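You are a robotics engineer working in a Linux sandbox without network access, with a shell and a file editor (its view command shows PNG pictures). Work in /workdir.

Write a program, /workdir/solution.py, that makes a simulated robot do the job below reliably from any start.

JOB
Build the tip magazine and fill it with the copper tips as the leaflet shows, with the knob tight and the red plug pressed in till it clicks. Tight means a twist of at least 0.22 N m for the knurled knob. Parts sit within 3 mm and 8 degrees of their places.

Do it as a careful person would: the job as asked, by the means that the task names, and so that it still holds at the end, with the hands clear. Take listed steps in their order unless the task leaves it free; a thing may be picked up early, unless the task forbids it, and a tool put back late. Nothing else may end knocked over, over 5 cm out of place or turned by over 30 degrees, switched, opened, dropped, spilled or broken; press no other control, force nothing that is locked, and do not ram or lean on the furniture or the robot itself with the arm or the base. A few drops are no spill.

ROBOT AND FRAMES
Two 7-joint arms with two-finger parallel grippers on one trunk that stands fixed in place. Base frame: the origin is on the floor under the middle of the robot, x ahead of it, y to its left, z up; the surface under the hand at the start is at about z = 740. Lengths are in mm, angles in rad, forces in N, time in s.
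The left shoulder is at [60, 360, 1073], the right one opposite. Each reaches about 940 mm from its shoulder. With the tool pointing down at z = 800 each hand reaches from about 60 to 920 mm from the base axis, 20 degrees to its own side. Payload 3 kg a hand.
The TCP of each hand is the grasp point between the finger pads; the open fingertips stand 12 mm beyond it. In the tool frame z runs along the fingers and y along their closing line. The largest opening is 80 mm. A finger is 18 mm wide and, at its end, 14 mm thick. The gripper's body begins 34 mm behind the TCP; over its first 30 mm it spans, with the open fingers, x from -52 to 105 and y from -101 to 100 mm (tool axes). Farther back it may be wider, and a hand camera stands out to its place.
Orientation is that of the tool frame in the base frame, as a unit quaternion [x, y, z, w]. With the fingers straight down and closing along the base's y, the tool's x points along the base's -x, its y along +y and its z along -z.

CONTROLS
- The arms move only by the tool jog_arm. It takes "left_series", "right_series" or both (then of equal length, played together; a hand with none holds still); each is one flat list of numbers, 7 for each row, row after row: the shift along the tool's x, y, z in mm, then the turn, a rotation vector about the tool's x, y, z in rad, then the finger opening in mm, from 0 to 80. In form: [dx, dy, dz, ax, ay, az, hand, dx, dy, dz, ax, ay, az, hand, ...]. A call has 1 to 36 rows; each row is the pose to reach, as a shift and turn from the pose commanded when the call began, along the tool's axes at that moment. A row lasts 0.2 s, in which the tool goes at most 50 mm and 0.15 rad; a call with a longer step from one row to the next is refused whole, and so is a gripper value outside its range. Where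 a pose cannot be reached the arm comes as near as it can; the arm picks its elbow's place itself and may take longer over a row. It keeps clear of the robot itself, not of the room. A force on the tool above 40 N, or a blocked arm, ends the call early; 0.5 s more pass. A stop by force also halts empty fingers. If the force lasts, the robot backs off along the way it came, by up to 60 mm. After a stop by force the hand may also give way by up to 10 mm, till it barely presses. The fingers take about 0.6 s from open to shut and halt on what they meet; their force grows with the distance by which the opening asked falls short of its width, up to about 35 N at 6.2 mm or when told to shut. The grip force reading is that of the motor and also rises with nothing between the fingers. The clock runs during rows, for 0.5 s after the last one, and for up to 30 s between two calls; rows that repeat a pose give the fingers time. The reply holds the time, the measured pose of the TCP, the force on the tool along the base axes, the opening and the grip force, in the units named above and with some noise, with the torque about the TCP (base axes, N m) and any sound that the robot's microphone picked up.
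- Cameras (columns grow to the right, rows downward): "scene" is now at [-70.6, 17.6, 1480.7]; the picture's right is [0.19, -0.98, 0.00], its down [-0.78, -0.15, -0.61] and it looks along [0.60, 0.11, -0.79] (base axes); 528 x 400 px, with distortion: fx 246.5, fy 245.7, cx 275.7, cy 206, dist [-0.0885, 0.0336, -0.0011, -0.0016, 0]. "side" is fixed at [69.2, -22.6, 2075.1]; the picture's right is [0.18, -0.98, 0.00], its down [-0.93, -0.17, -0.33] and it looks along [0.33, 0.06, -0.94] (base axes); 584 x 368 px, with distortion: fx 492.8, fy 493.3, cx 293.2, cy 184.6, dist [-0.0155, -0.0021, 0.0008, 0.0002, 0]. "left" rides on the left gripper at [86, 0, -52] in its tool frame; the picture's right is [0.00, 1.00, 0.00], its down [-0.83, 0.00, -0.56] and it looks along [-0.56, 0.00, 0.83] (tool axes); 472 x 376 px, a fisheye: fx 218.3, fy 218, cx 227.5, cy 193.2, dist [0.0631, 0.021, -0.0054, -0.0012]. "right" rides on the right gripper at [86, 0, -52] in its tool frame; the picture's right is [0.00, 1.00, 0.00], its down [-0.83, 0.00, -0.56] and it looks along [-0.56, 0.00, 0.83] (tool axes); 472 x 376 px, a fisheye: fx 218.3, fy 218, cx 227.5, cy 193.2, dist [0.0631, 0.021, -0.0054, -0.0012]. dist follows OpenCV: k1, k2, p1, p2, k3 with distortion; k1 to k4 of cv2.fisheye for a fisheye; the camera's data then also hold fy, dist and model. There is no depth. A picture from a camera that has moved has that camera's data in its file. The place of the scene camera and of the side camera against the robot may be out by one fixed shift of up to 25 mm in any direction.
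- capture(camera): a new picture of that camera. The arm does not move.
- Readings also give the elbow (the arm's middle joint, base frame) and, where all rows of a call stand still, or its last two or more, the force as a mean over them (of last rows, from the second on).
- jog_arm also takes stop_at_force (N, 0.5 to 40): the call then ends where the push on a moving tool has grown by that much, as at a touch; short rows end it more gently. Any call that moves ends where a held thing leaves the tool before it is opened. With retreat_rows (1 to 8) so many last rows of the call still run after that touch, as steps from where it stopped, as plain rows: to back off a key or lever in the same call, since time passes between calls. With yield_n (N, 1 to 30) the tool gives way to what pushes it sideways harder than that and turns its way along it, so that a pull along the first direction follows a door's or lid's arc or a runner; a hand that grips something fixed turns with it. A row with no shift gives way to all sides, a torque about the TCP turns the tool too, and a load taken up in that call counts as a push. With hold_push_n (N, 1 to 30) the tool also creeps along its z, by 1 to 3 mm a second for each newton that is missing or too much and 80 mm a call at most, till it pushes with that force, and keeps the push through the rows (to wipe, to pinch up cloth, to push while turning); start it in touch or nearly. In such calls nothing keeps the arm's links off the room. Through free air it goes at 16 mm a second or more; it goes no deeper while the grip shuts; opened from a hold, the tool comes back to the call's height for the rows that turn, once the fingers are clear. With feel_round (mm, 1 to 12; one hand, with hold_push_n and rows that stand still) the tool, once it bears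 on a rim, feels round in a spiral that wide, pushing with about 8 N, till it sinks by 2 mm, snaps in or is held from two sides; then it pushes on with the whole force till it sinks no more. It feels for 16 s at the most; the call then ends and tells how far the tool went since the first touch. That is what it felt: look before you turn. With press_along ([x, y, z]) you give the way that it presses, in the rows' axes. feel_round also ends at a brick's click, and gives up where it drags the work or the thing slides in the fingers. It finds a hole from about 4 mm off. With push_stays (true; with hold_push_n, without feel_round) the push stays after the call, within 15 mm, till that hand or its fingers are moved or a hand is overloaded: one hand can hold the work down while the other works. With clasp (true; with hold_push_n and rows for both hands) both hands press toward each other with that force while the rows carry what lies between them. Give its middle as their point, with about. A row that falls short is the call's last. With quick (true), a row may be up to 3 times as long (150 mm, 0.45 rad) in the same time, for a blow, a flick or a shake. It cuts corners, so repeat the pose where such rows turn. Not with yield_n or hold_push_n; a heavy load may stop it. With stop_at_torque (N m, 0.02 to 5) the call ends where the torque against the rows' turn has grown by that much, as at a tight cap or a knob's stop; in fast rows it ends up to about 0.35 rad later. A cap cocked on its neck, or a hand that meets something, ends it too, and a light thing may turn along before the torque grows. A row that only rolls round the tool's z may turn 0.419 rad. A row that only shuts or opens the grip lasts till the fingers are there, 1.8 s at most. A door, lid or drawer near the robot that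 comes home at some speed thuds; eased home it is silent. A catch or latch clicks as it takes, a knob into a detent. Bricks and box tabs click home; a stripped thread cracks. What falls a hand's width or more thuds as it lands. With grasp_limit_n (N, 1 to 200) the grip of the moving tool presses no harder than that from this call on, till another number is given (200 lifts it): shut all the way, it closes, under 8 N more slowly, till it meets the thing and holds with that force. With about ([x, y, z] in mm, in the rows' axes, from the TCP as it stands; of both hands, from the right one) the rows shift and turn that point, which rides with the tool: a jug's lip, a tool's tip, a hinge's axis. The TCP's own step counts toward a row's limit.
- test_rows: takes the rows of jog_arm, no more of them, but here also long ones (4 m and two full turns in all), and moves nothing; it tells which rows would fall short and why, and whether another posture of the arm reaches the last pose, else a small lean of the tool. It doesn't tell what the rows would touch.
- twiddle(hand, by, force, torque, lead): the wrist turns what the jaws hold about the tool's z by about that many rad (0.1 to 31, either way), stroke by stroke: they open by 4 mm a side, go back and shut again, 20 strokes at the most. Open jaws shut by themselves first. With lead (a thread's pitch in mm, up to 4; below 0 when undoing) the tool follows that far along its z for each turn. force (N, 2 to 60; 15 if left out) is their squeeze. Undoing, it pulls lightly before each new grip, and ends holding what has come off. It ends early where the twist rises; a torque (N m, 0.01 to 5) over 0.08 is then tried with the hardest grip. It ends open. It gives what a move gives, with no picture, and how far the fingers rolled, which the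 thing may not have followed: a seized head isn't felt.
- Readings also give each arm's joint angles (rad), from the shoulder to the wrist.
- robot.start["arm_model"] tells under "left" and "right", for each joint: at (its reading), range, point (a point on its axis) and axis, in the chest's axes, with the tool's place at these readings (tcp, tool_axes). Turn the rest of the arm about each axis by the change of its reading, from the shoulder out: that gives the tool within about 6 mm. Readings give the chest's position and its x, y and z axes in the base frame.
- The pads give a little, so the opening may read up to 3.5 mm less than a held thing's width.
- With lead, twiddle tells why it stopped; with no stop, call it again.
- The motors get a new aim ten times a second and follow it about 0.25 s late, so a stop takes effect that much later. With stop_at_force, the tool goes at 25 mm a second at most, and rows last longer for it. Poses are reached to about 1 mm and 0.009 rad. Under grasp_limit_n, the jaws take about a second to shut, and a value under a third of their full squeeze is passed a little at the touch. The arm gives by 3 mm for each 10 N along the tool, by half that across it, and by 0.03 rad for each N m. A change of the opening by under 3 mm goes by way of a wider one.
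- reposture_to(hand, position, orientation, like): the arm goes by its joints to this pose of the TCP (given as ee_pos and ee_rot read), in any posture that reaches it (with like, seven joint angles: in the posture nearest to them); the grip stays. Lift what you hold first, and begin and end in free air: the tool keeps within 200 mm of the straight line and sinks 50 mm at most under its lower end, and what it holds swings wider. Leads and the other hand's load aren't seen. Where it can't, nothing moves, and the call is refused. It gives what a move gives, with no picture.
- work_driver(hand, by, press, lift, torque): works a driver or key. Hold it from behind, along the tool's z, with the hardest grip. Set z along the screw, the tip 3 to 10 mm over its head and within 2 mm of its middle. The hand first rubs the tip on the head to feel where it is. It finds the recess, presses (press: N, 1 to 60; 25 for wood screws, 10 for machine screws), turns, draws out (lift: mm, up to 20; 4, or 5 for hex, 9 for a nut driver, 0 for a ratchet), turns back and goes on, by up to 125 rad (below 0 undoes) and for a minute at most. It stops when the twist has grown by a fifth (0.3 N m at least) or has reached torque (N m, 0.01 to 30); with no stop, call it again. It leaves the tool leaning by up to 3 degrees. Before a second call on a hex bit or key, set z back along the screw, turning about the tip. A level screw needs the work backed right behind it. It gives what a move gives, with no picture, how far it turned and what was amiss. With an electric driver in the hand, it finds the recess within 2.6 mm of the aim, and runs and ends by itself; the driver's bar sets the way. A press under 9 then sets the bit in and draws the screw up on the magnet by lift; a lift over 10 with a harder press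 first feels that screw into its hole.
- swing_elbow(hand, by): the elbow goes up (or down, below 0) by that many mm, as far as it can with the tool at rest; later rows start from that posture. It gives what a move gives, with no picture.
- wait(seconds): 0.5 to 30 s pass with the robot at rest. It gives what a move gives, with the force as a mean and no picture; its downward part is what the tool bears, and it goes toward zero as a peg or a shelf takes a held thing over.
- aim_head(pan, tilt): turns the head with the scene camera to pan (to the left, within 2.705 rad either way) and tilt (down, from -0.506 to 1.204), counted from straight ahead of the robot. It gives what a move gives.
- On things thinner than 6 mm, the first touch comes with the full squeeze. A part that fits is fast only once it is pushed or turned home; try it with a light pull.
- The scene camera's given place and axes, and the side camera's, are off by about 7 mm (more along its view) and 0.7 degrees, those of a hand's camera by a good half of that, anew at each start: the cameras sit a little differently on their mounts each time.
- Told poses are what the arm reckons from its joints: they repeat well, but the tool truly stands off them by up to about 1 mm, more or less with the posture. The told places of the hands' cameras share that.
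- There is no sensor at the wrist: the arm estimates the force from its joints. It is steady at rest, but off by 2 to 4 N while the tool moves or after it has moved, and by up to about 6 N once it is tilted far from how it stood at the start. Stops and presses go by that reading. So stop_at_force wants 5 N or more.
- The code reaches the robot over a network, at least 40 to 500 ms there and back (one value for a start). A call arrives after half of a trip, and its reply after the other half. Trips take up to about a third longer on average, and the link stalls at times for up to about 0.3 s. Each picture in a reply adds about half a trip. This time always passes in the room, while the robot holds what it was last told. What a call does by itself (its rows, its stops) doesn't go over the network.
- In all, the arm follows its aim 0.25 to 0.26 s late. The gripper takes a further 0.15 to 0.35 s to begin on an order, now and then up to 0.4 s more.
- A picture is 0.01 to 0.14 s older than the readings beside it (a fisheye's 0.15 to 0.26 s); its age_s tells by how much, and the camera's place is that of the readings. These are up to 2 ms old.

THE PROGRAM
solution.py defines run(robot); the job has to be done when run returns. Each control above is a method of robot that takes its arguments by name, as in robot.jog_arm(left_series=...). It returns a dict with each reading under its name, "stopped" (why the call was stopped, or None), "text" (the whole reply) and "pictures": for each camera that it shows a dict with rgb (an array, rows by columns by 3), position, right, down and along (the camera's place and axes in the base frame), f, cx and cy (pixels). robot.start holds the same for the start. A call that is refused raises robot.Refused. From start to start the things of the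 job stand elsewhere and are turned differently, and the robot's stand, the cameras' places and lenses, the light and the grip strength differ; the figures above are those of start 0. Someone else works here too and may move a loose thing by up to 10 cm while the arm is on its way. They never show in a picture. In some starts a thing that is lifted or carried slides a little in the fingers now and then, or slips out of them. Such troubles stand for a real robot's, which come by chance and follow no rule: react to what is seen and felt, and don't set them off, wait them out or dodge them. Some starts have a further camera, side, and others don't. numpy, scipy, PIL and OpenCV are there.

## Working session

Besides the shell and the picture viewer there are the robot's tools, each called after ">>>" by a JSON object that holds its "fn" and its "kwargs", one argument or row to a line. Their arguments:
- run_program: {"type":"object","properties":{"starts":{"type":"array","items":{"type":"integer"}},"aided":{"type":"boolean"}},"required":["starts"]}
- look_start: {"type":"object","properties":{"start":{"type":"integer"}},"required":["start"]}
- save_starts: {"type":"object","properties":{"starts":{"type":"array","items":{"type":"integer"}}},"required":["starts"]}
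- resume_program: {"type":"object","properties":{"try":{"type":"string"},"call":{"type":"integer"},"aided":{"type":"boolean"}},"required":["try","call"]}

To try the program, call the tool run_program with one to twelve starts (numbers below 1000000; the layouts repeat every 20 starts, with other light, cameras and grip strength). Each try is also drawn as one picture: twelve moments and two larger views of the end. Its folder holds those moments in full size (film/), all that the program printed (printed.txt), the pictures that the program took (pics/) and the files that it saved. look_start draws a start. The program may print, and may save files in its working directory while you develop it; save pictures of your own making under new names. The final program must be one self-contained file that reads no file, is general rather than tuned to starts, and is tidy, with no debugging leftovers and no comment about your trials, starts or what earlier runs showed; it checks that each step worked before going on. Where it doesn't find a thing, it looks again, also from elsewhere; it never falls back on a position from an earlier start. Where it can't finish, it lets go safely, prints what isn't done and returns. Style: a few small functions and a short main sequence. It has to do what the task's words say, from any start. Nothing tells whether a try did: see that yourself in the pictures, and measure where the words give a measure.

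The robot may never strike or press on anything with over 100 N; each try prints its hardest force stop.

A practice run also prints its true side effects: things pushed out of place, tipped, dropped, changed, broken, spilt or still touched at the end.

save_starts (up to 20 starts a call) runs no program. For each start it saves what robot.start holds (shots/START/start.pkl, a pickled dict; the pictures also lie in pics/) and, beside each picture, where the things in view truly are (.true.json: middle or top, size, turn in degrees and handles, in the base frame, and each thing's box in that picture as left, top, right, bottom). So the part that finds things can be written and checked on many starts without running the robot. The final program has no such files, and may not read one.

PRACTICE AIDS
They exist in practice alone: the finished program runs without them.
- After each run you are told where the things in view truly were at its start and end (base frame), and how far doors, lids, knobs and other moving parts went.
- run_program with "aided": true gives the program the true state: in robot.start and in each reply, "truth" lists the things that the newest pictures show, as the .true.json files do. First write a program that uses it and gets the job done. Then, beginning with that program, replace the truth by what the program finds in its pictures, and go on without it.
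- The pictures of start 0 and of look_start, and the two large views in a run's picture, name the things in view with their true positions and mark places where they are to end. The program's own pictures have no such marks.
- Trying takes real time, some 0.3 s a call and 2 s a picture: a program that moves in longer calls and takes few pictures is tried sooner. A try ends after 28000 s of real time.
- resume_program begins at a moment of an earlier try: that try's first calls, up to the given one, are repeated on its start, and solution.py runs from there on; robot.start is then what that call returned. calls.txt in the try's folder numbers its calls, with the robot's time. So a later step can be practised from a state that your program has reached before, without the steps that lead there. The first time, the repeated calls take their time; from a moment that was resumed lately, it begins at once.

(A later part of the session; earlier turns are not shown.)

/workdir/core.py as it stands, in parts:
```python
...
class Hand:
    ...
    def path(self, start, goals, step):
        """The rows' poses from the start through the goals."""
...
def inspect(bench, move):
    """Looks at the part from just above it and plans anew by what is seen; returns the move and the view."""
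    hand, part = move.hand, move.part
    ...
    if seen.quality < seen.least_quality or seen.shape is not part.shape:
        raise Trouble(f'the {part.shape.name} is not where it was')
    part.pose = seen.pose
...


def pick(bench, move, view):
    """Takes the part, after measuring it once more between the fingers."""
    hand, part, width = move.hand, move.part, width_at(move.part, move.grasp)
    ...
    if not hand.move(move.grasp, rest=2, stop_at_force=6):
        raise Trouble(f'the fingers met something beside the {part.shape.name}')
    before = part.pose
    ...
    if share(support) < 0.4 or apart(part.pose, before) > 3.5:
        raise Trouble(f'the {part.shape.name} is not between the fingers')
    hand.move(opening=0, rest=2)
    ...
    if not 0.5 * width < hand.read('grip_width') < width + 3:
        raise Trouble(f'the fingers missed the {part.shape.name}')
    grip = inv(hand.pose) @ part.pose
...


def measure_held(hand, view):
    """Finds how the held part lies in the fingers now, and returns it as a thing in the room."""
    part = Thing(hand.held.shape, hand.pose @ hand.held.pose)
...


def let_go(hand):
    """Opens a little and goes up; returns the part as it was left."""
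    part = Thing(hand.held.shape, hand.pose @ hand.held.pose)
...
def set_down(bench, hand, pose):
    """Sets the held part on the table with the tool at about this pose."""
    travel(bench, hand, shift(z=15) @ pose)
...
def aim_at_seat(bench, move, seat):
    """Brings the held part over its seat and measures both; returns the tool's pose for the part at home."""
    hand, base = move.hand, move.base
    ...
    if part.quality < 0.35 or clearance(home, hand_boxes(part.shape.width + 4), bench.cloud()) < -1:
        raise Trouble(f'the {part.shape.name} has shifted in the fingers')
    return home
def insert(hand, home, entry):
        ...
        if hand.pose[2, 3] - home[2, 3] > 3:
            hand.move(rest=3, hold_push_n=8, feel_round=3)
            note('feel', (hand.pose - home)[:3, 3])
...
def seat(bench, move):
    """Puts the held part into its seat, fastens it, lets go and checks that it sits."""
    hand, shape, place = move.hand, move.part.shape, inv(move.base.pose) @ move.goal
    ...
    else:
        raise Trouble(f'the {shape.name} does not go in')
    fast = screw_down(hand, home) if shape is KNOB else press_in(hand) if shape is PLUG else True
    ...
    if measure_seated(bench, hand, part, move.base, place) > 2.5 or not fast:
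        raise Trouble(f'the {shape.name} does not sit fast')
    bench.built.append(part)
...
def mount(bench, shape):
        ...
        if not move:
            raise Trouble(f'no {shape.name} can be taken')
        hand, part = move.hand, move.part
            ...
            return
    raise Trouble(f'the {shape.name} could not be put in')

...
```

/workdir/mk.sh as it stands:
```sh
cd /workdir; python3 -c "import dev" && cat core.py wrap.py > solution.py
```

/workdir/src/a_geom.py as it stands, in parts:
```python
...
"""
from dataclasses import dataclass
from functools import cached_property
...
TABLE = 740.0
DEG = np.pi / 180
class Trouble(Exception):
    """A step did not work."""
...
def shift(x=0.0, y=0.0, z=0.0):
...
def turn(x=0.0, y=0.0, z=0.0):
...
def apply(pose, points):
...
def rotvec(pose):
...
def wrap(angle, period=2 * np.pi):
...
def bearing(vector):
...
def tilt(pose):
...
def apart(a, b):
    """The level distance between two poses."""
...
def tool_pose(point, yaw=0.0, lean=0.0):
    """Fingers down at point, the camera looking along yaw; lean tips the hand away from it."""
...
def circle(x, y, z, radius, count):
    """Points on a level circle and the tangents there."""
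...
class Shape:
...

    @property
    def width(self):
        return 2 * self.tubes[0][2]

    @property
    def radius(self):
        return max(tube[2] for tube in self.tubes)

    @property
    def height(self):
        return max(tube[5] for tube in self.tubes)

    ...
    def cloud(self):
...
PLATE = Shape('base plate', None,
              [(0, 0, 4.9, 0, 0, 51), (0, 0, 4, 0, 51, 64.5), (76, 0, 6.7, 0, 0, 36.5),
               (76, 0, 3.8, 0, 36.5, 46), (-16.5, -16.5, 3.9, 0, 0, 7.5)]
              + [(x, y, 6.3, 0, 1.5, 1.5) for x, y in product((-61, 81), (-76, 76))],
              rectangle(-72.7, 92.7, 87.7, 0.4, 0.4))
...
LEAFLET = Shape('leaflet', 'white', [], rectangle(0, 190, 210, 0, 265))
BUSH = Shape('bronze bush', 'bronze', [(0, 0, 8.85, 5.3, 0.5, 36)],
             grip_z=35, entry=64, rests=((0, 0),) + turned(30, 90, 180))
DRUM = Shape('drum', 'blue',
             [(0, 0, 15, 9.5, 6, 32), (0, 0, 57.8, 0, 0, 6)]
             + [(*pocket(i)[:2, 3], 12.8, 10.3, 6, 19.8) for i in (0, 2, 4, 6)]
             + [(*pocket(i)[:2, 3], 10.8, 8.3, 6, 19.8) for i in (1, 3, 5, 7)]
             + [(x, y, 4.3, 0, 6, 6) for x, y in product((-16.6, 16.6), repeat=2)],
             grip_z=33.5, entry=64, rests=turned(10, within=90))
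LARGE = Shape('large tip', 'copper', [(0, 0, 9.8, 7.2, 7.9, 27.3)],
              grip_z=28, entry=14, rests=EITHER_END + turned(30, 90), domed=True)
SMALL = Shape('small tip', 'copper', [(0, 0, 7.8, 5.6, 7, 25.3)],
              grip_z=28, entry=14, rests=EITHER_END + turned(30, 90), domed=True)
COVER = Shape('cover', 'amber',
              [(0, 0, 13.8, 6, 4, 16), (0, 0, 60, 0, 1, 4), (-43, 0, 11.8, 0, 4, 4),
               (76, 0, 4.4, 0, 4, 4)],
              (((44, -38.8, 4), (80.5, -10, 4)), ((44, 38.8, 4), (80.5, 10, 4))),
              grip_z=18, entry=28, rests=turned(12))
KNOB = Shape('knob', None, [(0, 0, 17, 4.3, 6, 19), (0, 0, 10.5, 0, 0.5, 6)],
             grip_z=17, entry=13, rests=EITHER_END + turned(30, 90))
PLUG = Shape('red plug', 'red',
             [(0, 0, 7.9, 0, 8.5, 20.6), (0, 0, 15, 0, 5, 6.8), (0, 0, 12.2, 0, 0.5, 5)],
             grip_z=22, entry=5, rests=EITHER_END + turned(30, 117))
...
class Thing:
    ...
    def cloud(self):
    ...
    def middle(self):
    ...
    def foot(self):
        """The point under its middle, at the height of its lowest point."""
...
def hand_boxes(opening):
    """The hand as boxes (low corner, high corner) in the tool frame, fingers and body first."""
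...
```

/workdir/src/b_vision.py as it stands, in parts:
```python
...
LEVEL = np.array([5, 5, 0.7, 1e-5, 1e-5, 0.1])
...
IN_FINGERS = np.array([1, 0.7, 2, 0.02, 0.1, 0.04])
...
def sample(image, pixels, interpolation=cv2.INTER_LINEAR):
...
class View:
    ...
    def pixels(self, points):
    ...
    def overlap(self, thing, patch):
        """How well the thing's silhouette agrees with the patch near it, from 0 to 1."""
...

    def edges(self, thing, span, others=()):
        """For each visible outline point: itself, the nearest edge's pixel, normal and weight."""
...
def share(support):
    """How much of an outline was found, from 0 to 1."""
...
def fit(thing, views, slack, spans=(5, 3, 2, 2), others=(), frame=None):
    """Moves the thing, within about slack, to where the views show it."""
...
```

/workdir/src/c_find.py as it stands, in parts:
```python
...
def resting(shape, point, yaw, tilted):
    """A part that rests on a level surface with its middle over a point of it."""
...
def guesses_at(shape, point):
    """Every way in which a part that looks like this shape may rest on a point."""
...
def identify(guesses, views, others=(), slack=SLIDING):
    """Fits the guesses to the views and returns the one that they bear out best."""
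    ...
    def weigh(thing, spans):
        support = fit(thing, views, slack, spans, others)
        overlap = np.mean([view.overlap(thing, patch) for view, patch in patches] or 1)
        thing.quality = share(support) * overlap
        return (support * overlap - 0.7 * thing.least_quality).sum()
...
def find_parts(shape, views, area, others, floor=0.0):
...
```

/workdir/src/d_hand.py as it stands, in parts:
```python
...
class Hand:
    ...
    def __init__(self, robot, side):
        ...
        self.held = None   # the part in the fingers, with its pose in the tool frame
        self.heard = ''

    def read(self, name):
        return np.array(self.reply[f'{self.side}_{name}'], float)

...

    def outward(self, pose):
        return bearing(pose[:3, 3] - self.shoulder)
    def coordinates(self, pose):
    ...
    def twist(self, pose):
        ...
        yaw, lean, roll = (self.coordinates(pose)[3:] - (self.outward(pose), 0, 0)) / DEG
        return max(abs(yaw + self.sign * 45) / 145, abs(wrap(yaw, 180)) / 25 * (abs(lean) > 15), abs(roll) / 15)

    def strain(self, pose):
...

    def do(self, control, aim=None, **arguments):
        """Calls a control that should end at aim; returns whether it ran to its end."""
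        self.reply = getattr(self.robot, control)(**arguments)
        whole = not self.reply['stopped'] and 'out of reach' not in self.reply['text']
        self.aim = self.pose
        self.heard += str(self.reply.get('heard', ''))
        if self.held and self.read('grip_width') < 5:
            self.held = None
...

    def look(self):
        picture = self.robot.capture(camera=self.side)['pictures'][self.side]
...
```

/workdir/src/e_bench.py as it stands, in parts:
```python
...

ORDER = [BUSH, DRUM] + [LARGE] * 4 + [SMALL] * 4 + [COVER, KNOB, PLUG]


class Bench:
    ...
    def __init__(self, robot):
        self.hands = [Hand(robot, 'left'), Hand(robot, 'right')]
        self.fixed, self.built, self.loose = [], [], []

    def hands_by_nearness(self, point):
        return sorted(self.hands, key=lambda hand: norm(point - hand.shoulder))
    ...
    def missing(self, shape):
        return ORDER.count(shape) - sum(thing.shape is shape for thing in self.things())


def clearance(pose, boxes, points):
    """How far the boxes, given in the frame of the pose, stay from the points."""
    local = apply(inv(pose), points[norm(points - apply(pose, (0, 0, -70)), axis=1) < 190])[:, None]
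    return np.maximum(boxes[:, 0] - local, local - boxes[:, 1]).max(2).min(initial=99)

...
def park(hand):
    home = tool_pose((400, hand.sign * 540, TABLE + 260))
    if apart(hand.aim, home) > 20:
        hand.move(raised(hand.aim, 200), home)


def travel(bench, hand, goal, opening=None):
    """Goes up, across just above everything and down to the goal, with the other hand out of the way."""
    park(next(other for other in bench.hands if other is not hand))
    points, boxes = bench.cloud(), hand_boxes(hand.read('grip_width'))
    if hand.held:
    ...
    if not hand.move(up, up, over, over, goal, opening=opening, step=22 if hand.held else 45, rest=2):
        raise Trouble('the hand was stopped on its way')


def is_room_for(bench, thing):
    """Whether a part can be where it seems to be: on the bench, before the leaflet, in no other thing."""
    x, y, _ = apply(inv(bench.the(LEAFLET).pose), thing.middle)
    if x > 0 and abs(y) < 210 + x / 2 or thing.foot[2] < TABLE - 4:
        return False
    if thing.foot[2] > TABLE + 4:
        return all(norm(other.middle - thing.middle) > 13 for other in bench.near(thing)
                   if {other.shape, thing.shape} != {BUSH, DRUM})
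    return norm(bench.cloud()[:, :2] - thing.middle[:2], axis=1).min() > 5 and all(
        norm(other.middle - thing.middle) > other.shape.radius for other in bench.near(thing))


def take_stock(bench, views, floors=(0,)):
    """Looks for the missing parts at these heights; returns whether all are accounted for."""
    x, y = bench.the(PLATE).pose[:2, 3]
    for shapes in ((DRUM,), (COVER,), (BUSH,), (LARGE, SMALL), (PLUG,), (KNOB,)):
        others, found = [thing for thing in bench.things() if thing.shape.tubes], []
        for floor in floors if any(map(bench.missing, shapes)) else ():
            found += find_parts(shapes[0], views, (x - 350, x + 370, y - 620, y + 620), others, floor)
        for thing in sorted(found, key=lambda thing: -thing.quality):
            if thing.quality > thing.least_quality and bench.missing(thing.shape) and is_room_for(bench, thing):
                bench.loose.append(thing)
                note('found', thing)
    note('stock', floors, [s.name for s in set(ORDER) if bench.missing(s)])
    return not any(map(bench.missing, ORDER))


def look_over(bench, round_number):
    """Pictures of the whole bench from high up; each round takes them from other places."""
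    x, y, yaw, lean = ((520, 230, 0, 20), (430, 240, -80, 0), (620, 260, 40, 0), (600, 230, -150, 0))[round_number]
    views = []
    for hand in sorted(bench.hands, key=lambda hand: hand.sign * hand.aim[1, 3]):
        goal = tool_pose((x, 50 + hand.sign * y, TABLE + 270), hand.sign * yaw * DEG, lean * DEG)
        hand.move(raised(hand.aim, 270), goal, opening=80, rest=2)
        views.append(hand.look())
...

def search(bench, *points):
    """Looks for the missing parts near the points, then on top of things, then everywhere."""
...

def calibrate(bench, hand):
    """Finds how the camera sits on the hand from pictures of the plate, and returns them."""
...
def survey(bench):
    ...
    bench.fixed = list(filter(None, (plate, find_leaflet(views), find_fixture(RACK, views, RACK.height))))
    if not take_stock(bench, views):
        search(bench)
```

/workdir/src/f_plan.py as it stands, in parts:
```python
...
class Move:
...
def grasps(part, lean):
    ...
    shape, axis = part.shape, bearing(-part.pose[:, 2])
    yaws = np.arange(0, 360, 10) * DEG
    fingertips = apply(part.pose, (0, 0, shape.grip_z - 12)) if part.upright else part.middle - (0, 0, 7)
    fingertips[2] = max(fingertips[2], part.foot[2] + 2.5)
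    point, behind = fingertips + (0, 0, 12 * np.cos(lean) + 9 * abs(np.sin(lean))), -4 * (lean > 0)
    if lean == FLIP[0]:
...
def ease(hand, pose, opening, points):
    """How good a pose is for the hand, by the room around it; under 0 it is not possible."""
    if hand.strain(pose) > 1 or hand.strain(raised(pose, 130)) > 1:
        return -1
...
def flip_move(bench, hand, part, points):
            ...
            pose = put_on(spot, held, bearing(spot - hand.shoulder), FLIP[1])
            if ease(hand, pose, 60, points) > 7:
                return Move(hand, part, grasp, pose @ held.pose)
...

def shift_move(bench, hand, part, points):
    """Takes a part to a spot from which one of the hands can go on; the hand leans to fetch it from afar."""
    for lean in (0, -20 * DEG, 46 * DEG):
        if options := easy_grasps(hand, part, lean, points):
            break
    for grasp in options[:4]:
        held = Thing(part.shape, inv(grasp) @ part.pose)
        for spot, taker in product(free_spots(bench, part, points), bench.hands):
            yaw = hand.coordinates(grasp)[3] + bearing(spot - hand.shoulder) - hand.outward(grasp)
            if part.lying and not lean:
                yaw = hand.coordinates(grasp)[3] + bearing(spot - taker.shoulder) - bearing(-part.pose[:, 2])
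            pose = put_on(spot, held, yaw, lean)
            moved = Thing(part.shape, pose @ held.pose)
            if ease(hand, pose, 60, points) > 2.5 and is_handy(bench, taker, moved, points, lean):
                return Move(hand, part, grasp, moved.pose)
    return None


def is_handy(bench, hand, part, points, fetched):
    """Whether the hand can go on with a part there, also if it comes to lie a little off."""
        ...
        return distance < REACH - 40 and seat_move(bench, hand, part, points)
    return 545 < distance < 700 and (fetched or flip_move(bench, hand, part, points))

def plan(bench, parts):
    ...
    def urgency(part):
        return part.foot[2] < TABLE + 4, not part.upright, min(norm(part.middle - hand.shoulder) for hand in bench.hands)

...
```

```bash
cd /workdir && cp -r src src_v1 && python3 - <<'E'
import re
def sub(f,a,b):
    s=open(f).read(); assert s.count(a)==1,(f,a,s.count(a)); open(f,'w').write(s.replace(a,b))
# vision: bore test
sub('src/b_vision.py','''    def edges(self, thing, span, others=()):''','''    def belies(self, thing):
        """Whether the end of a tip that faces the camera looks like its other end: a bore is deep red."""
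        eye = apply(inv(thing.pose), self.eye)
        facing = eye[2] / norm(eye)
        if not thing.shape.domed or norm(eye) > 300 or abs(facing) < 0.45 or facing > 0.85:
            return False
        end = apply(thing.pose, circle(0, 0, thing.shape.height * (facing > 0), 3.6, 16)[0])
        hue, saturation, _ = sample(self.hsv, self.pixels(end)[None])[0].T
        return (np.mean((hue < 17) & (saturation > 0.7)) > 0.2) != (facing > 0)

    def edges(self, thing, span, others=()):''')
sub('src/c_find.py','''        overlap = np.mean([view.overlap(thing, patch) for view, patch in patches] or 1)
''','''        overlap = np.mean([view.overlap(thing, patch) / (1 + view.belies(thing)) for view, patch in patches] or 1)
''')
# hand
sub('src/d_hand.py','''        return max(abs(yaw + self.sign * 45) / 145, abs(wrap(yaw, 180)) / 25 * (abs(lean) > 15), abs(roll) / 15)''',
'''        return max(abs(yaw + self.sign * 45) / (145 - abs(lean)), abs(yaw) / 25 * (lean > 35), abs(roll) / 15)''')
sub('src/d_hand.py','''        self.reply = getattr(self.robot, control)(**arguments)
''','''        try:
            self.reply = getattr(self.robot, control)(**arguments)
        except self.robot.Refused as refusal:
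            raise Trouble(f'a move was refused ({refusal})') from refusal
''')
sub('src/d_hand.py','''    def look(self):''','''    def untwist(self, like):
        """Takes a posture like the given one, with the tool where it is."""
        self.do('reposture_to', hand=self.side, like=like,
                position=self.read('ee_pos').tolist(), orientation=self.read('ee_rot').tolist())

    def look(self):''')
sub('src/d_hand.py','''    def outward(self, pose):''','''    @property
    def load(self):
        """The held part as a thing in the room."""
        return Thing(self.held.shape, self.pose @ self.held.pose)

    @property
    def swivel(self):
        """How far the upper arm is turned about itself, which grows from move to move."""
        return abs(self.read('joint angles')[2])

    def outward(self, pose):''')
# bench
sub('src/e_bench.py','''        self.fixed, self.built, self.loose = [], [], []
''','''        self.fixed, self.built, self.loose = [], [], []
        self.clues = []   # points near which a missing part may be
''')
sub('src/e_bench.py','''        return ORDER.count(shape) - sum(thing.shape is shape for thing in self.things())
''','''        return ORDER.count(shape) - sum(thing.shape is shape for thing in self.things())

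    def forget(self, *points):
        """Gives up what is known of the loose parts near these points, to look for them again."""
        self.clues = [point for k, point in enumerate(points) if not k or norm((point - points[0])[:2]) > 100]
        self.loose = [part for part in self.loose if norm((part.middle - points)[:, :2], axis=1).min() > 60]
''')
sub('src/e_bench.py','''    home = tool_pose((400, hand.sign * 540, TABLE + 260))
    if apart(hand.aim, home) > 20:
        hand.move(raised(hand.aim, 200), home)
''','''    """Takes the hand aside and brings its elbow up."""
    home = tool_pose((400, hand.sign * 540, TABLE + 260))
    if apart(hand.aim, home) > 20 and hand.move(raised(hand.aim, 200), home) and hand.swivel > 0.3:
        hand.untwist([-0.5, -0.4, 0, 2.7, 0, 0.85, -0.5])
''')
sub('src/e_bench.py','''    park(next(other for other in bench.hands if other is not hand))
''','''    for other in bench.hands:
        if other is not hand or hand.swivel > 1.3 and not hand.held and apart(hand.aim, goal) > 40:
            park(other)
''')
s=open('src/e_bench.py').read()
a=s.index('def is_room_for'); b=s.index('def look_over')
s=s[:a]+'''def is_room_for(bench, thing):
    """Whether a part can be where it seems to be: before the leaflet, borne by something, in no other thing."""
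    x, y, _ = apply(inv(bench.the(LEAFLET).pose), thing.middle)
    if x > 0 and abs(y) < 210 + x / 2 or thing.foot[2] < TABLE - 4:
        return False
    points = bench.cloud()
    distances = norm(points[:, :2] - thing.middle[:2], axis=1)
    if thing.on_table:
        return distances.min() > 5 and all(
            norm(other.middle - thing.middle) > other.shape.radius for other in bench.near(thing))
    return points[distances < 25, 2].max(initial=0) > thing.foot[2] - 4 and all(
        norm(other.middle - thing.middle) > 13 for other in bench.near(thing)
        if not {other.shape, thing.shape} <= {PLATE, BUSH, DRUM, COVER})


def take_stock(bench, views, floors=(0,)):
    """Looks for the missing parts at these heights; returns the places of what was not made out."""
    x, y = bench.the(PLATE).pose[:2, 3]
    doubtful = []
    for shapes in ((DRUM,), (COVER,), (BUSH,), (LARGE, SMALL), (PLUG,), (KNOB,)):
        others, found = [thing for thing in bench.things() if thing.shape.tubes], []
        for floor in floors if any(map(bench.missing, shapes)) else ():
            found += find_parts(shapes[0], views, (x - 350, x + 370, y - 620, y + 620), others, floor)
        for thing in sorted(found, key=lambda thing: -thing.quality):
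            if thing.quality > thing.least_quality and bench.missing(thing.shape) and is_room_for(bench, thing):
                bench.loose.append(thing)
                note('found', thing)
            elif any(map(bench.missing, shapes)) and is_room_for(bench, thing):
                doubtful.append(thing.middle)
    note('stock', floors, [s.name for s in set(ORDER) if bench.missing(s)])
    return doubtful


'''+s[b:]
a=s.index('def search'); b=s.index('def calibrate')
s=s[:a]+'''def search(bench):
    """Looks for the missing parts: closely at the clues, also on top of things, then over the whole bench."""
    views, visited = [], [(0, 0, 0)]
    for round_number in range(4):
        for point in [clue for clue in bench.clues if norm(clue - visited, axis=1).min() > 40][:3]:
            if any(map(bench.missing, ORDER)):
                visited.append(point)
                views += look_around(bench, bench.hands_by_nearness(point)[0], point)
                take_stock(bench, views, FLOORS)
        bench.clues = []
        if any(map(bench.missing, ORDER)):
            views += look_over(bench, round_number)
            bench.clues = take_stock(bench, views)[:2] + [bench.the(PLATE).middle]


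'''+s[b:]
s=s.replace('''    if not take_stock(bench, views):
        search(bench)
''','''    bench.clues = take_stock(bench, views)
    search(bench)
''')
s=s.replace('''[COVER, KNOB, PLUG]
''','''[COVER, KNOB, PLUG]
FLOORS = (0, 8, 18, 34, 54, 72)   # heights above the table at which a fallen part may come to rest
''',1)
open('src/e_bench.py','w').write(s)
sub('src/a_geom.py','''    @property
    def upright(self):''','''    @property
    def on_table(self):
        return self.foot[2] < TABLE + 4

    @property
    def upright(self):''')
# plan
sub('src/f_plan.py','''    yaws = np.arange(0, 360, 10) * DEG
''','''    yaws = np.arange(0, 360, 10) * DEG
    if part.upright and not lean:
        return [part.pose @ tool_pose((0, 0, shape.grip_z), yaw) for yaw in yaws]
''')
sub('src/f_plan.py','''                yaw = hand.coordinates(grasp)[3] + bearing(spot - taker.shoulder) - bearing(-part.pose[:, 2])
''','''                wanted = bearing(spot - taker.shoulder) - taker.sign * 60 * DEG
                yaw = hand.coordinates(grasp)[3] + wanted - bearing(-part.pose[:, 2])
''')
sub('src/f_plan.py','545 < distance < 700','400 < distance < 700')
sub('src/f_plan.py','part.foot[2] < TABLE + 4, not','part.on_table, not')
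E
cat > src/g_work.py <<'E'
# ---------------------------------------------------------------- the work

THREAD = 7.5    # how far the knob is above its seat when its thread takes
TIGHT = 0.3     # the least twist, in N m, that counts as tight; 0.22 is asked for


def inspect(bench, move):
    """Looks at the part from just above it and plans anew by what is seen; returns the move and the view."""
    hand, part = move.hand, move.part
    travel(bench, hand, shift(z=65) @ move.grasp, width_at(part, move.grasp) + GAP)
    view = hand.look()
    seen = identify([Thing(part.shape, part.pose)] + guesses_at(part.shape, part.foot), [view], bench.near(part))
    note('hover', seen)
    if seen.quality < seen.least_quality or seen.shape is not part.shape:
        raise Trouble(f'the {part.shape.name} is not where it was')
    part.pose = seen.pose
    return plan(bench, [part]), view


def pick(bench, move, view):
    """Takes the part, after measuring it once more between the fingers."""
    hand, part, width = move.hand, move.part, width_at(move.part, move.grasp)
    travel(bench, hand, shift(z=25) @ move.grasp, width + GAP)
    if not hand.move(move.grasp, rest=2, stop_at_force=6):
        raise Trouble(f'the fingers met something beside the {part.shape.name}')
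    expected = part.pose
    support = fit(part, [view, hand.look()], LEVEL, (6, 4, 3, 2), bench.near(part))
    note('low', share(support), (part.pose - expected)[:3, 3])
    if share(support) < 0.4 or apart(part.pose, expected) > 3.5:
        raise Trouble(f'the {part.shape.name} is not between the fingers')
    hand.move(opening=0, rest=2)
    note('shut', hand.read('grip_width'), width)
    if not 0.5 * width < hand.read('grip_width') < width + 3:
        hand.move(opening=width + GAP, rest=3)
        raise Trouble(f'the fingers missed the {part.shape.name}')
    hand.held = squared(Thing(part.shape, inv(hand.pose) @ part.pose))
    bench.loose.remove(part)


def squared(held):
    """A part, given in the tool frame, once the shut fingers have squared and centred it."""
    axis = held.pose[:3, 2]
    new_axis = axis * ((0, 1, 0) if abs(axis[1]) > 0.7 else (1, 0, 1))
    held.pose = turn(*np.cross(axis, new_axis / norm(new_axis))) @ held.pose
    return Thing(held.shape, shift(y=-held.middle[1]) @ held.pose)


def measure_held(hand, view):
    """Finds how the held part lies in the fingers now, and returns it as a thing in the room."""
    part = hand.load
    part.quality = share(fit(part, [view], IN_FINGERS, (9, 6, 4, 3, 2), frame=hand.pose))
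    note('held', part.quality, (inv(hand.pose) @ part.pose @ inv(hand.held.pose))[:3, 3], rotvec(inv(hand.pose) @ part.pose @ inv(hand.held.pose)) / DEG)
    hand.held.pose = inv(hand.pose) @ part.pose
    return part


def let_go(hand):
    """Opens a little and goes up; returns the part as it was left."""
    part, hand.held = hand.load, None
    if hand.opening == 0:
        hand.move(opening=hand.read('grip_width') + 6, rest=3)
    hand.move(shift(z=25) @ hand.aim, shift(z=60) @ hand.aim, step=15, rest=2)
    return part


def level_lean(held, lean):
    """The lean near this one at which the axis of a held part is upright or level."""
    x, y, z = (tool_pose((0, 0, 0), 0, lean) @ held.pose)[:3, 2]
    return np.clip(lean - wrap(np.arctan2(x, z), np.pi / 2) * (abs(y) < 0.7), *FLIP)


def set_down(bench, hand, pose):
    """Sets the held part on the table with the tool at about this pose."""
    travel(bench, hand, shift(z=20) @ pose)
    measure_held(hand, hand.look())
    x, y, _, yaw, lean, _ = hand.coordinates(pose)
    pose = put_on((x, y, TABLE), hand.held, yaw, level_lean(hand.held, lean))
    hand.move(shift(z=12) @ pose, pose, step=3, stop_at_force=5)
    part = let_go(hand)
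    note('left', part)
    tilted = min((rest[1] * DEG for rest in part.shape.rests), key=lambda t: abs(t - tilt(part.pose)))
    yaw = bearing(part.pose[:, 2 if tilted else 0])
    bench.loose.append(resting(part.shape, (*part.middle[:2], TABLE), yaw, tilted))


def aim_at_seat(bench, move, place):
    """Brings the held part over its seat and measures both; returns the tool's pose for the part at home."""
    hand, base = move.hand, move.base
    travel(bench, hand, shift(z=hand.held.shape.entry + 14) @ base.pose @ place @ inv(hand.held.pose))
    view = hand.look()
    part = measure_held(hand, view)
    before = base.pose
    support = fit(base, [view], LEVEL, (6, 4, 3, 2), bench.near(base) + [part])
    note('base', share(support), (base.pose - before)[:3, 3], base.pose[2, 3], view.belies(part))
    if share(support) < 0.35:
        raise Trouble(f'the {base.shape.name} is not seen clearly')
    home = base.pose @ place @ inv(hand.held.pose)
    if part.quality < 0.35 or clearance(home, hand_boxes(part.shape.width + 4), bench.cloud()) < -1:
        raise Trouble(f'the {part.shape.name} has shifted in the fingers')
    return home


def insert(bench, move, place):
    """Lowers the held part into its seat, feeling for the hole where it catches; returns whether it got there."""
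    hand, shape = move.hand, move.part.shape
    home = shift(z=THREAD * (shape is KNOB)) @ aim_at_seat(bench, move, place)
    hand.move(shift(z=shape.entry + 5) @ home, step=10, rest=1)
    for _ in range(3):
        hand.move(home, step=3, stop_at_force=6)
        note('down', (hand.pose - home)[:3, 3], hand.read('force'))
        if hand.pose[2, 3] - home[2, 3] > 3:
            hand.move(rest=3, hold_push_n=8, feel_round=3)
            note('feel', (hand.pose - home)[:3, 3])
        if hand.pose[2, 3] - home[2, 3] < 3:
            return True
    return False


def screw_down(hand, goal):
    """Turns the knob, which rests on the thread, until it is tight; returns whether it is."""
    for _ in range(5):
        hand.do('twiddle', hand=hand.side, by=17, torque=0.4, lead=1.25)
        hand.opening, why = float(hand.read('grip_width')), hand.reply['stopped'] or ''
        note('twiddle', (hand.load.pose - goal)[:3, 3], extra(hand))
        if 'torque asked for' in why or any(float(twist) >= TIGHT for twist in re.findall(r'(\d+\.\d+) N m', why)):
            return True
        hand.move(shift(z=-np.clip(hand.load.pose[2, 3] - goal[2, 3], -3, 3)) @ hand.aim)
    return False


def press_in(hand):
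    """Presses the plug down, harder each time, until it clicks; returns whether it did."""
    for options in ({'hold_push_n': 14}, {'hold_push_n': 20, 'feel_round': 2}, {'hold_push_n': 28}):
        if 'snap' not in hand.heard:
            hand.move(rest=8, **options)
            note('push', hand.pose[:3, 3], extra(hand))
    return 'snap' in hand.heard


def find_seated(bench, shape, base, place, views):
    """The part in its seat on the base, or None if the views do not show it there."""
    part = Thing(shape, base.pose @ place)
    fit(base, views, LEVEL, others=bench.near(base) + [part])
    part.quality = share(fit(part, views, LEVEL, (8, 5, 3, 2), bench.near(part)))
    note('set', part.quality, (part.pose - base.pose @ place)[:3, 3], [view.belies(part) for view in views])
    return part if part.quality > 0.45 and norm((part.pose - base.pose @ place)[:3, 3]) < 2.5 else None


def seat(bench, move):
    """Puts the held part into its seat, fastens it, lets go and checks that it sits."""
    hand, shape, base = move.hand, move.part.shape, move.base
    hand.heard, place = '', inv(base.pose) @ move.goal
    on_thread = shape is KNOB and apart(move.part.pose, move.goal) < 4
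    if not (on_thread or insert(bench, move, place) or insert(bench, move, place)):
        raise Trouble(f'the {shape.name} does not go in')
    fast = screw_down(hand, move.goal) if shape is KNOB else press_in(hand) if shape is PLUG else True
    let_go(hand)
    part = fast and (find_seated(bench, shape, base, place, [hand.look()])
                     or find_seated(bench, shape, base, place, look_around(bench, hand, base.middle)))
    if not part:
        raise Trouble(f'the {shape.name} does not sit fast')
    bench.built.append(part)


def free_hands(bench):
    """Sets down on the table what the hands still hold."""
    for hand in (hand for hand in bench.hands if hand.held):
        points, lean = bench.cloud(), level_lean(hand.held, hand.coordinates(hand.pose)[4])
        poses = [put_on(spot, hand.held, bearing(spot - hand.shoulder), lean)
                 for spot in free_spots(bench, hand.load, points)]
        set_down(bench, hand, max(poses, key=lambda pose: min(ease(hand, pose, 60, points), 2)))


def advance(bench, shape):
    """Makes one move toward getting a part of this shape into its seat."""
    if not (move := plan(bench, [part for part in bench.loose if part.shape is shape])):
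        bench.forget(*[part.middle for part in bench.loose if part.shape is shape], bench.the(PLATE).middle)
        raise Trouble(f'no {shape.name} can be taken')
    hand, part = move.hand, move.part
    try:
        move, view = inspect(bench, move)
        if move and move.hand is hand:
            pick(bench, move, view)
            if move.base:
                seat(bench, move)
            else:
                set_down(bench, hand, move.goal @ inv(part.pose) @ move.grasp)
    except Trouble:
        bench.forget(hand.pose[:3, 3], part.middle)
        raise


def mount(bench, shape):
    """Gets one more part of this shape into its seat, by as many moves as it takes."""
    count = len(bench.built)
    for _ in range(14):
        try:
            free_hands(bench)
            if bench.clues:
                search(bench)
            advance(bench, shape)
        except Trouble as trouble:
            note('TROUBLE', trouble)
            print(f'Trying again, since {trouble}.')
        if len(bench.built) > count:
            return
    raise Trouble(f'the {shape.name} could not be put in')


def withdraw(bench):
    """Leaves the hands empty and clear of the work."""
    with suppress(Trouble):
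        free_hands(bench)
    for hand in bench.hands:
        with suppress(Trouble):
            park(hand)


def run(robot):
    bench = Bench(robot)
    try:
        survey(bench)
        for shape in ORDER:
            mount(bench, shape)
        print('The magazine is built and filled, the knob is tight and the plug has clicked in.')
    except Trouble as trouble:
        print(f'Stopped, since {trouble}. Not fitted:', ', '.join(shape.name for shape in ORDER[len(bench.built):]))
    withdraw(bench)
E
sed -i 's/^from dataclasses import dataclass/import re\nfrom contextlib import suppress\nfrom dataclasses import dataclass/' src/a_geom.py
sh mk.sh && cat t_plan.py | head -70 && python3 t_plan.py $(seq 0 19) 2>&1 | cut -c1-200 | tail -30
```

```text
from dev import *
class R: start=pickle.load(open('shots/0/start.pkl','rb'))
PL={0: (577, 70), 1: (577, 170), 2: (627, 20), 3: (577, 70), 4: (677, 20), 5: (577, 20), 6: (577, 20), 7: (577, 170), 8: (627, 20), 9: (577, 20), 10: (577, 70), 11: (677, 170), 12: (577, 70), 13: (577, 170), 14: (627, 20), 15: (577, 70), 16: (577, 170), 17: (627, 70), 18: (577, 20), 19: (577, 70)}
import json
def bench_of(i):
    T=truth(i); b=Bench(R); c=PL.get(i)
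    if c is None: return None
    b.fixed=[Thing(PLATE,shift(*c,754)),Thing(RACK,shift(c[0]-35,c[1]-235,740)),Thing(LEAFLET,shift(c[0]+200,c[1]-50,740))]
    for t in T:
        if t['name']=='leaflet': b.fixed[2].pose=shift(*t['centre'][:2],740)@turn(z=(t['yaw']+90)*DEG)@shift(-95)
        if t['name'] in NAME:
            sh=NAME[t['name']]; th=resting(sh,(*t['centre'][:2],740),(t['yaw']+(90 if sh is COVER else 0))*DEG,t['tilt']*DEG)
            if sh is COVER: th.pose=th.pose@shift(-12.5)
            b.loose.append(th)
    if i==11: b.fixed[2].pose=shift(968,89,740)@turn(z=-8*DEG)@shift(-95)
    return b

def simulate(b,drop=None):
    out=[]; core.note=lambda *a:out.append(a[1][:2]+a[2][0].upper())
    for n,sh in enumerate(ORDER):
        if drop and drop[0]==n: drop[1](b,sh); out.append('DROP')
        for k in range(9):
            m=plan(b,[p for p in b.loose if p.shape is sh])
            if not m: return out+['FAIL',str([p for p in b.loose if p.shape is sh])]
            m.part.pose=m.goal
            if m.base: b.loose.remove(m.part); b.built.append(m.part); break
            p=m.part; tl=min((r[1]*DEG for r in sh.rests),key=lambda t:abs(t-tilt(p.pose))); p.pose=resting(sh,(*p.middle[:2],740),bearing(p.pose[:,2 if 0<tl<3 else 0]),tl).pose
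        else: return out+['LOOP']
    return out
if __name__=='__main__':
  for i in map(int,sys.argv[1:]):
    t0=time.time(); print(i,' '.join(simulate(bench_of(i))).replace('se',''),round(time.time()-t0,1))
0 L L R R R R R R L R L L R 3.3
1 L R L R R FAIL [large tip q0.00 [537.   58.  749.7] t90 b176] 107.1
2 L L R R R R R R R R L L R 2.7
3 L L L R L R R R R R L R L 2.8
4 R L R R R R R R R R L R R 2.8
5 L L R R R R L R R R L R L 3.1
6 L L R L R R R R R R L R R 2.8
7 L L R R L R L L R L L L L 2.8
8 L L R R R R R R R R L R R 3.1
9 L L L R R L R R L R L R R 3.3
10 L L R R R FAIL [large tip q0.00 [577.  -46.  749.7] t90 b-84] 53.8
11 L L L L shR L L L L L shR L FAIL [cover q0.00 [938.2 430.2 748. ] t0] 3.1
12 L L R L R R R R R L L R R 2.9
13 L L R L R L L R L R L L L 3.3
14 L L R R R R R R R L L R R 3.0
15 L L R R R R R R R L L L R 2.9
16 L L L L R FAIL [large tip q0.00 [ 577.  -188.   749.7] t90 b56] 94.5
17 R L L L R L L L R R L R R 2.9
18 L L R R R FAIL [large tip q0.00 [524.  -90.  749.7] t90 b-170] 98.6
19 L L R R R R R L R R L L R 3.2
```

```bash
cd /workdir && python3 - <<'E'
s=open('src/f_plan.py').read()
s=s.replace("if ease(hand, pose, 60, points) > 7:","if ease(hand, pose, 60, points) > 6:")
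a=s.index('def shift_move'); b=s.index('def is_handy')
s=s[:a]+'''def shift_move(bench, hand, part, points):
    """Takes a part to a spot from which one of the hands can go on; the hand leans to fetch it from afar."""
    for lean in (0, -20 * DEG, 46 * DEG):
        for grasp in easy_grasps(hand, part, lean, points)[:3]:
            held = Thing(part.shape, inv(grasp) @ part.pose)
            for spot, taker in product(free_spots(bench, part, points), bench.hands):
                by = bearing(spot - hand.shoulder) - hand.outward(grasp)
                if part.lying and lean <= 0:
                    by = bearing(spot - taker.shoulder) - taker.sign * 60 * DEG - bearing(-part.pose[:, 2])
                pose = put_on(spot, held, hand.coordinates(grasp)[3] + by, lean)
                moved = Thing(part.shape, pose @ held.pose)
                if ease(hand, pose, 60, points) > 2.5 and is_handy(bench, taker, moved, points, lean > 0):
                    return Move(hand, part, grasp, moved.pose)
    return None


'''+s[b:]
open('src/f_plan.py','w').write(s)
E
python3 t_plan.py 1 10 11 16 18 2>&1 | cut -c1-200 | tail -30; python3 - <<'E'
import sys; sys.path.insert(0,'/workdir')
import os; os.chdir('/workdir')
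from t_plan import *
b=bench_of(11); p=b.the(COVER); h=b.hands[0]
for lean in (0,-20,46):
    print(lean,[ (h.coordinates(g)[3]/DEG).round() for g in easy_grasps(h,p,lean*DEG,b.cloud(p))])
E
```

```text
1 L R L R R shL flL L R L L R L L L 3.4
10 L L R R R shR flR R R L L R L R L 3.4
11 L L L L shR L L L L L shR L FAIL [cover q0.00 [938.2 430.2 748. ] t0] 3.3
16 L L L L R flL R L R L L L R R 2.9
18 L L R R R shR flL R R R R R L L L 3.3
0 []
-20 []
46 []
```

```bash
cd /workdir && python3 - <<'E'
def sub(f,a,b):
    s=open(f).read(); assert s.count(a)==1,(f,a,s.count(a)); open(f,'w').write(s.replace(a,b))
sub('src/d_hand.py','''        return max(abs(yaw + self.sign * 45) / (145 - abs(lean)), abs(yaw) / 25 * (lean > 35), abs(roll) / 15)''',
'''        sideways = abs(lean * np.sin(yaw * DEG))
        return max(abs(yaw + self.sign * 45) / (145 - sideways), sideways / (20 if lean > 35 else 40), abs(roll) / 15)''')
sub('src/d_hand.py','''        self.heard = ''

''','''        self.heard = ''
        self.barred = []   # poses at which it did not arrive

''')
sub('src/d_hand.py','''    def do(self, control''','''    def is_barred(self, pose):
        return any(apart(pose, bar) < 20 and norm(rotvec(inv(bar) @ pose)) < 25 * DEG for bar in self.barred)

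    def do(self, control''')
sub('src/f_plan.py','''    if hand.strain(pose) > 1 or hand.strain(raised(pose, 130)) > 1:''','''    if hand.strain(pose) > 1 or hand.strain(raised(pose, 130)) > 1 or hand.is_barred(pose):''')
sub('src/e_bench.py','''        raise Trouble('the hand was stopped on its way')''','''        hand.barred.append(goal)
        raise Trouble('the hand was stopped on its way')''')
sub('src/g_work.py','''        raise Trouble(f'the fingers met something''','''        hand.barred.append(move.grasp)
        raise Trouble(f'the fingers met something''')
E
sh mk.sh; python3 t_plan.py 1 10 11 16 18 2>&1 | cut -c1-200 | tail -30
cat > ck.py <<'E'
# checks the end truth printed by run_program (pasted or from the run folder)
import glob,sys,os
for d in sorted(glob.glob(f'/workdir/runs/{sys.argv[1]}*')): print(d, os.listdir(d))
E
python3 ck.py 011; cat runs/011_start0/printed.txt | head -3
```

```text
1 L R L R R shL flL L R L L R L L L 3.6
10 L L R R R shR flR R R L L R L R L 3.4
11 L L L L shR L L L L L shR L shL L L R 3.8
16 L L L L R flL R L R L L L R R 2.6
18 L L R R R shR flL R R R R R L L L 2.9
/workdir/runs/011_start0 ['rows.pkl', 'film', 'calls.txt', 'solution.py', 'printed.txt', 'pics', 'film.png']
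[-0.454 -0.405 -0.035  2.688 -0.016  0.86  -0.469] 60.1
[ 0.117 -0.485 -0.616  2.674 -0.342  0.906 -0.222] [ 399.2  540.  1000.2] 61.9 None ['t: 61.9']
[ 0.096 -0.482 -0.595  2.683 -0.34   0.894 -0.223] 70.7
```

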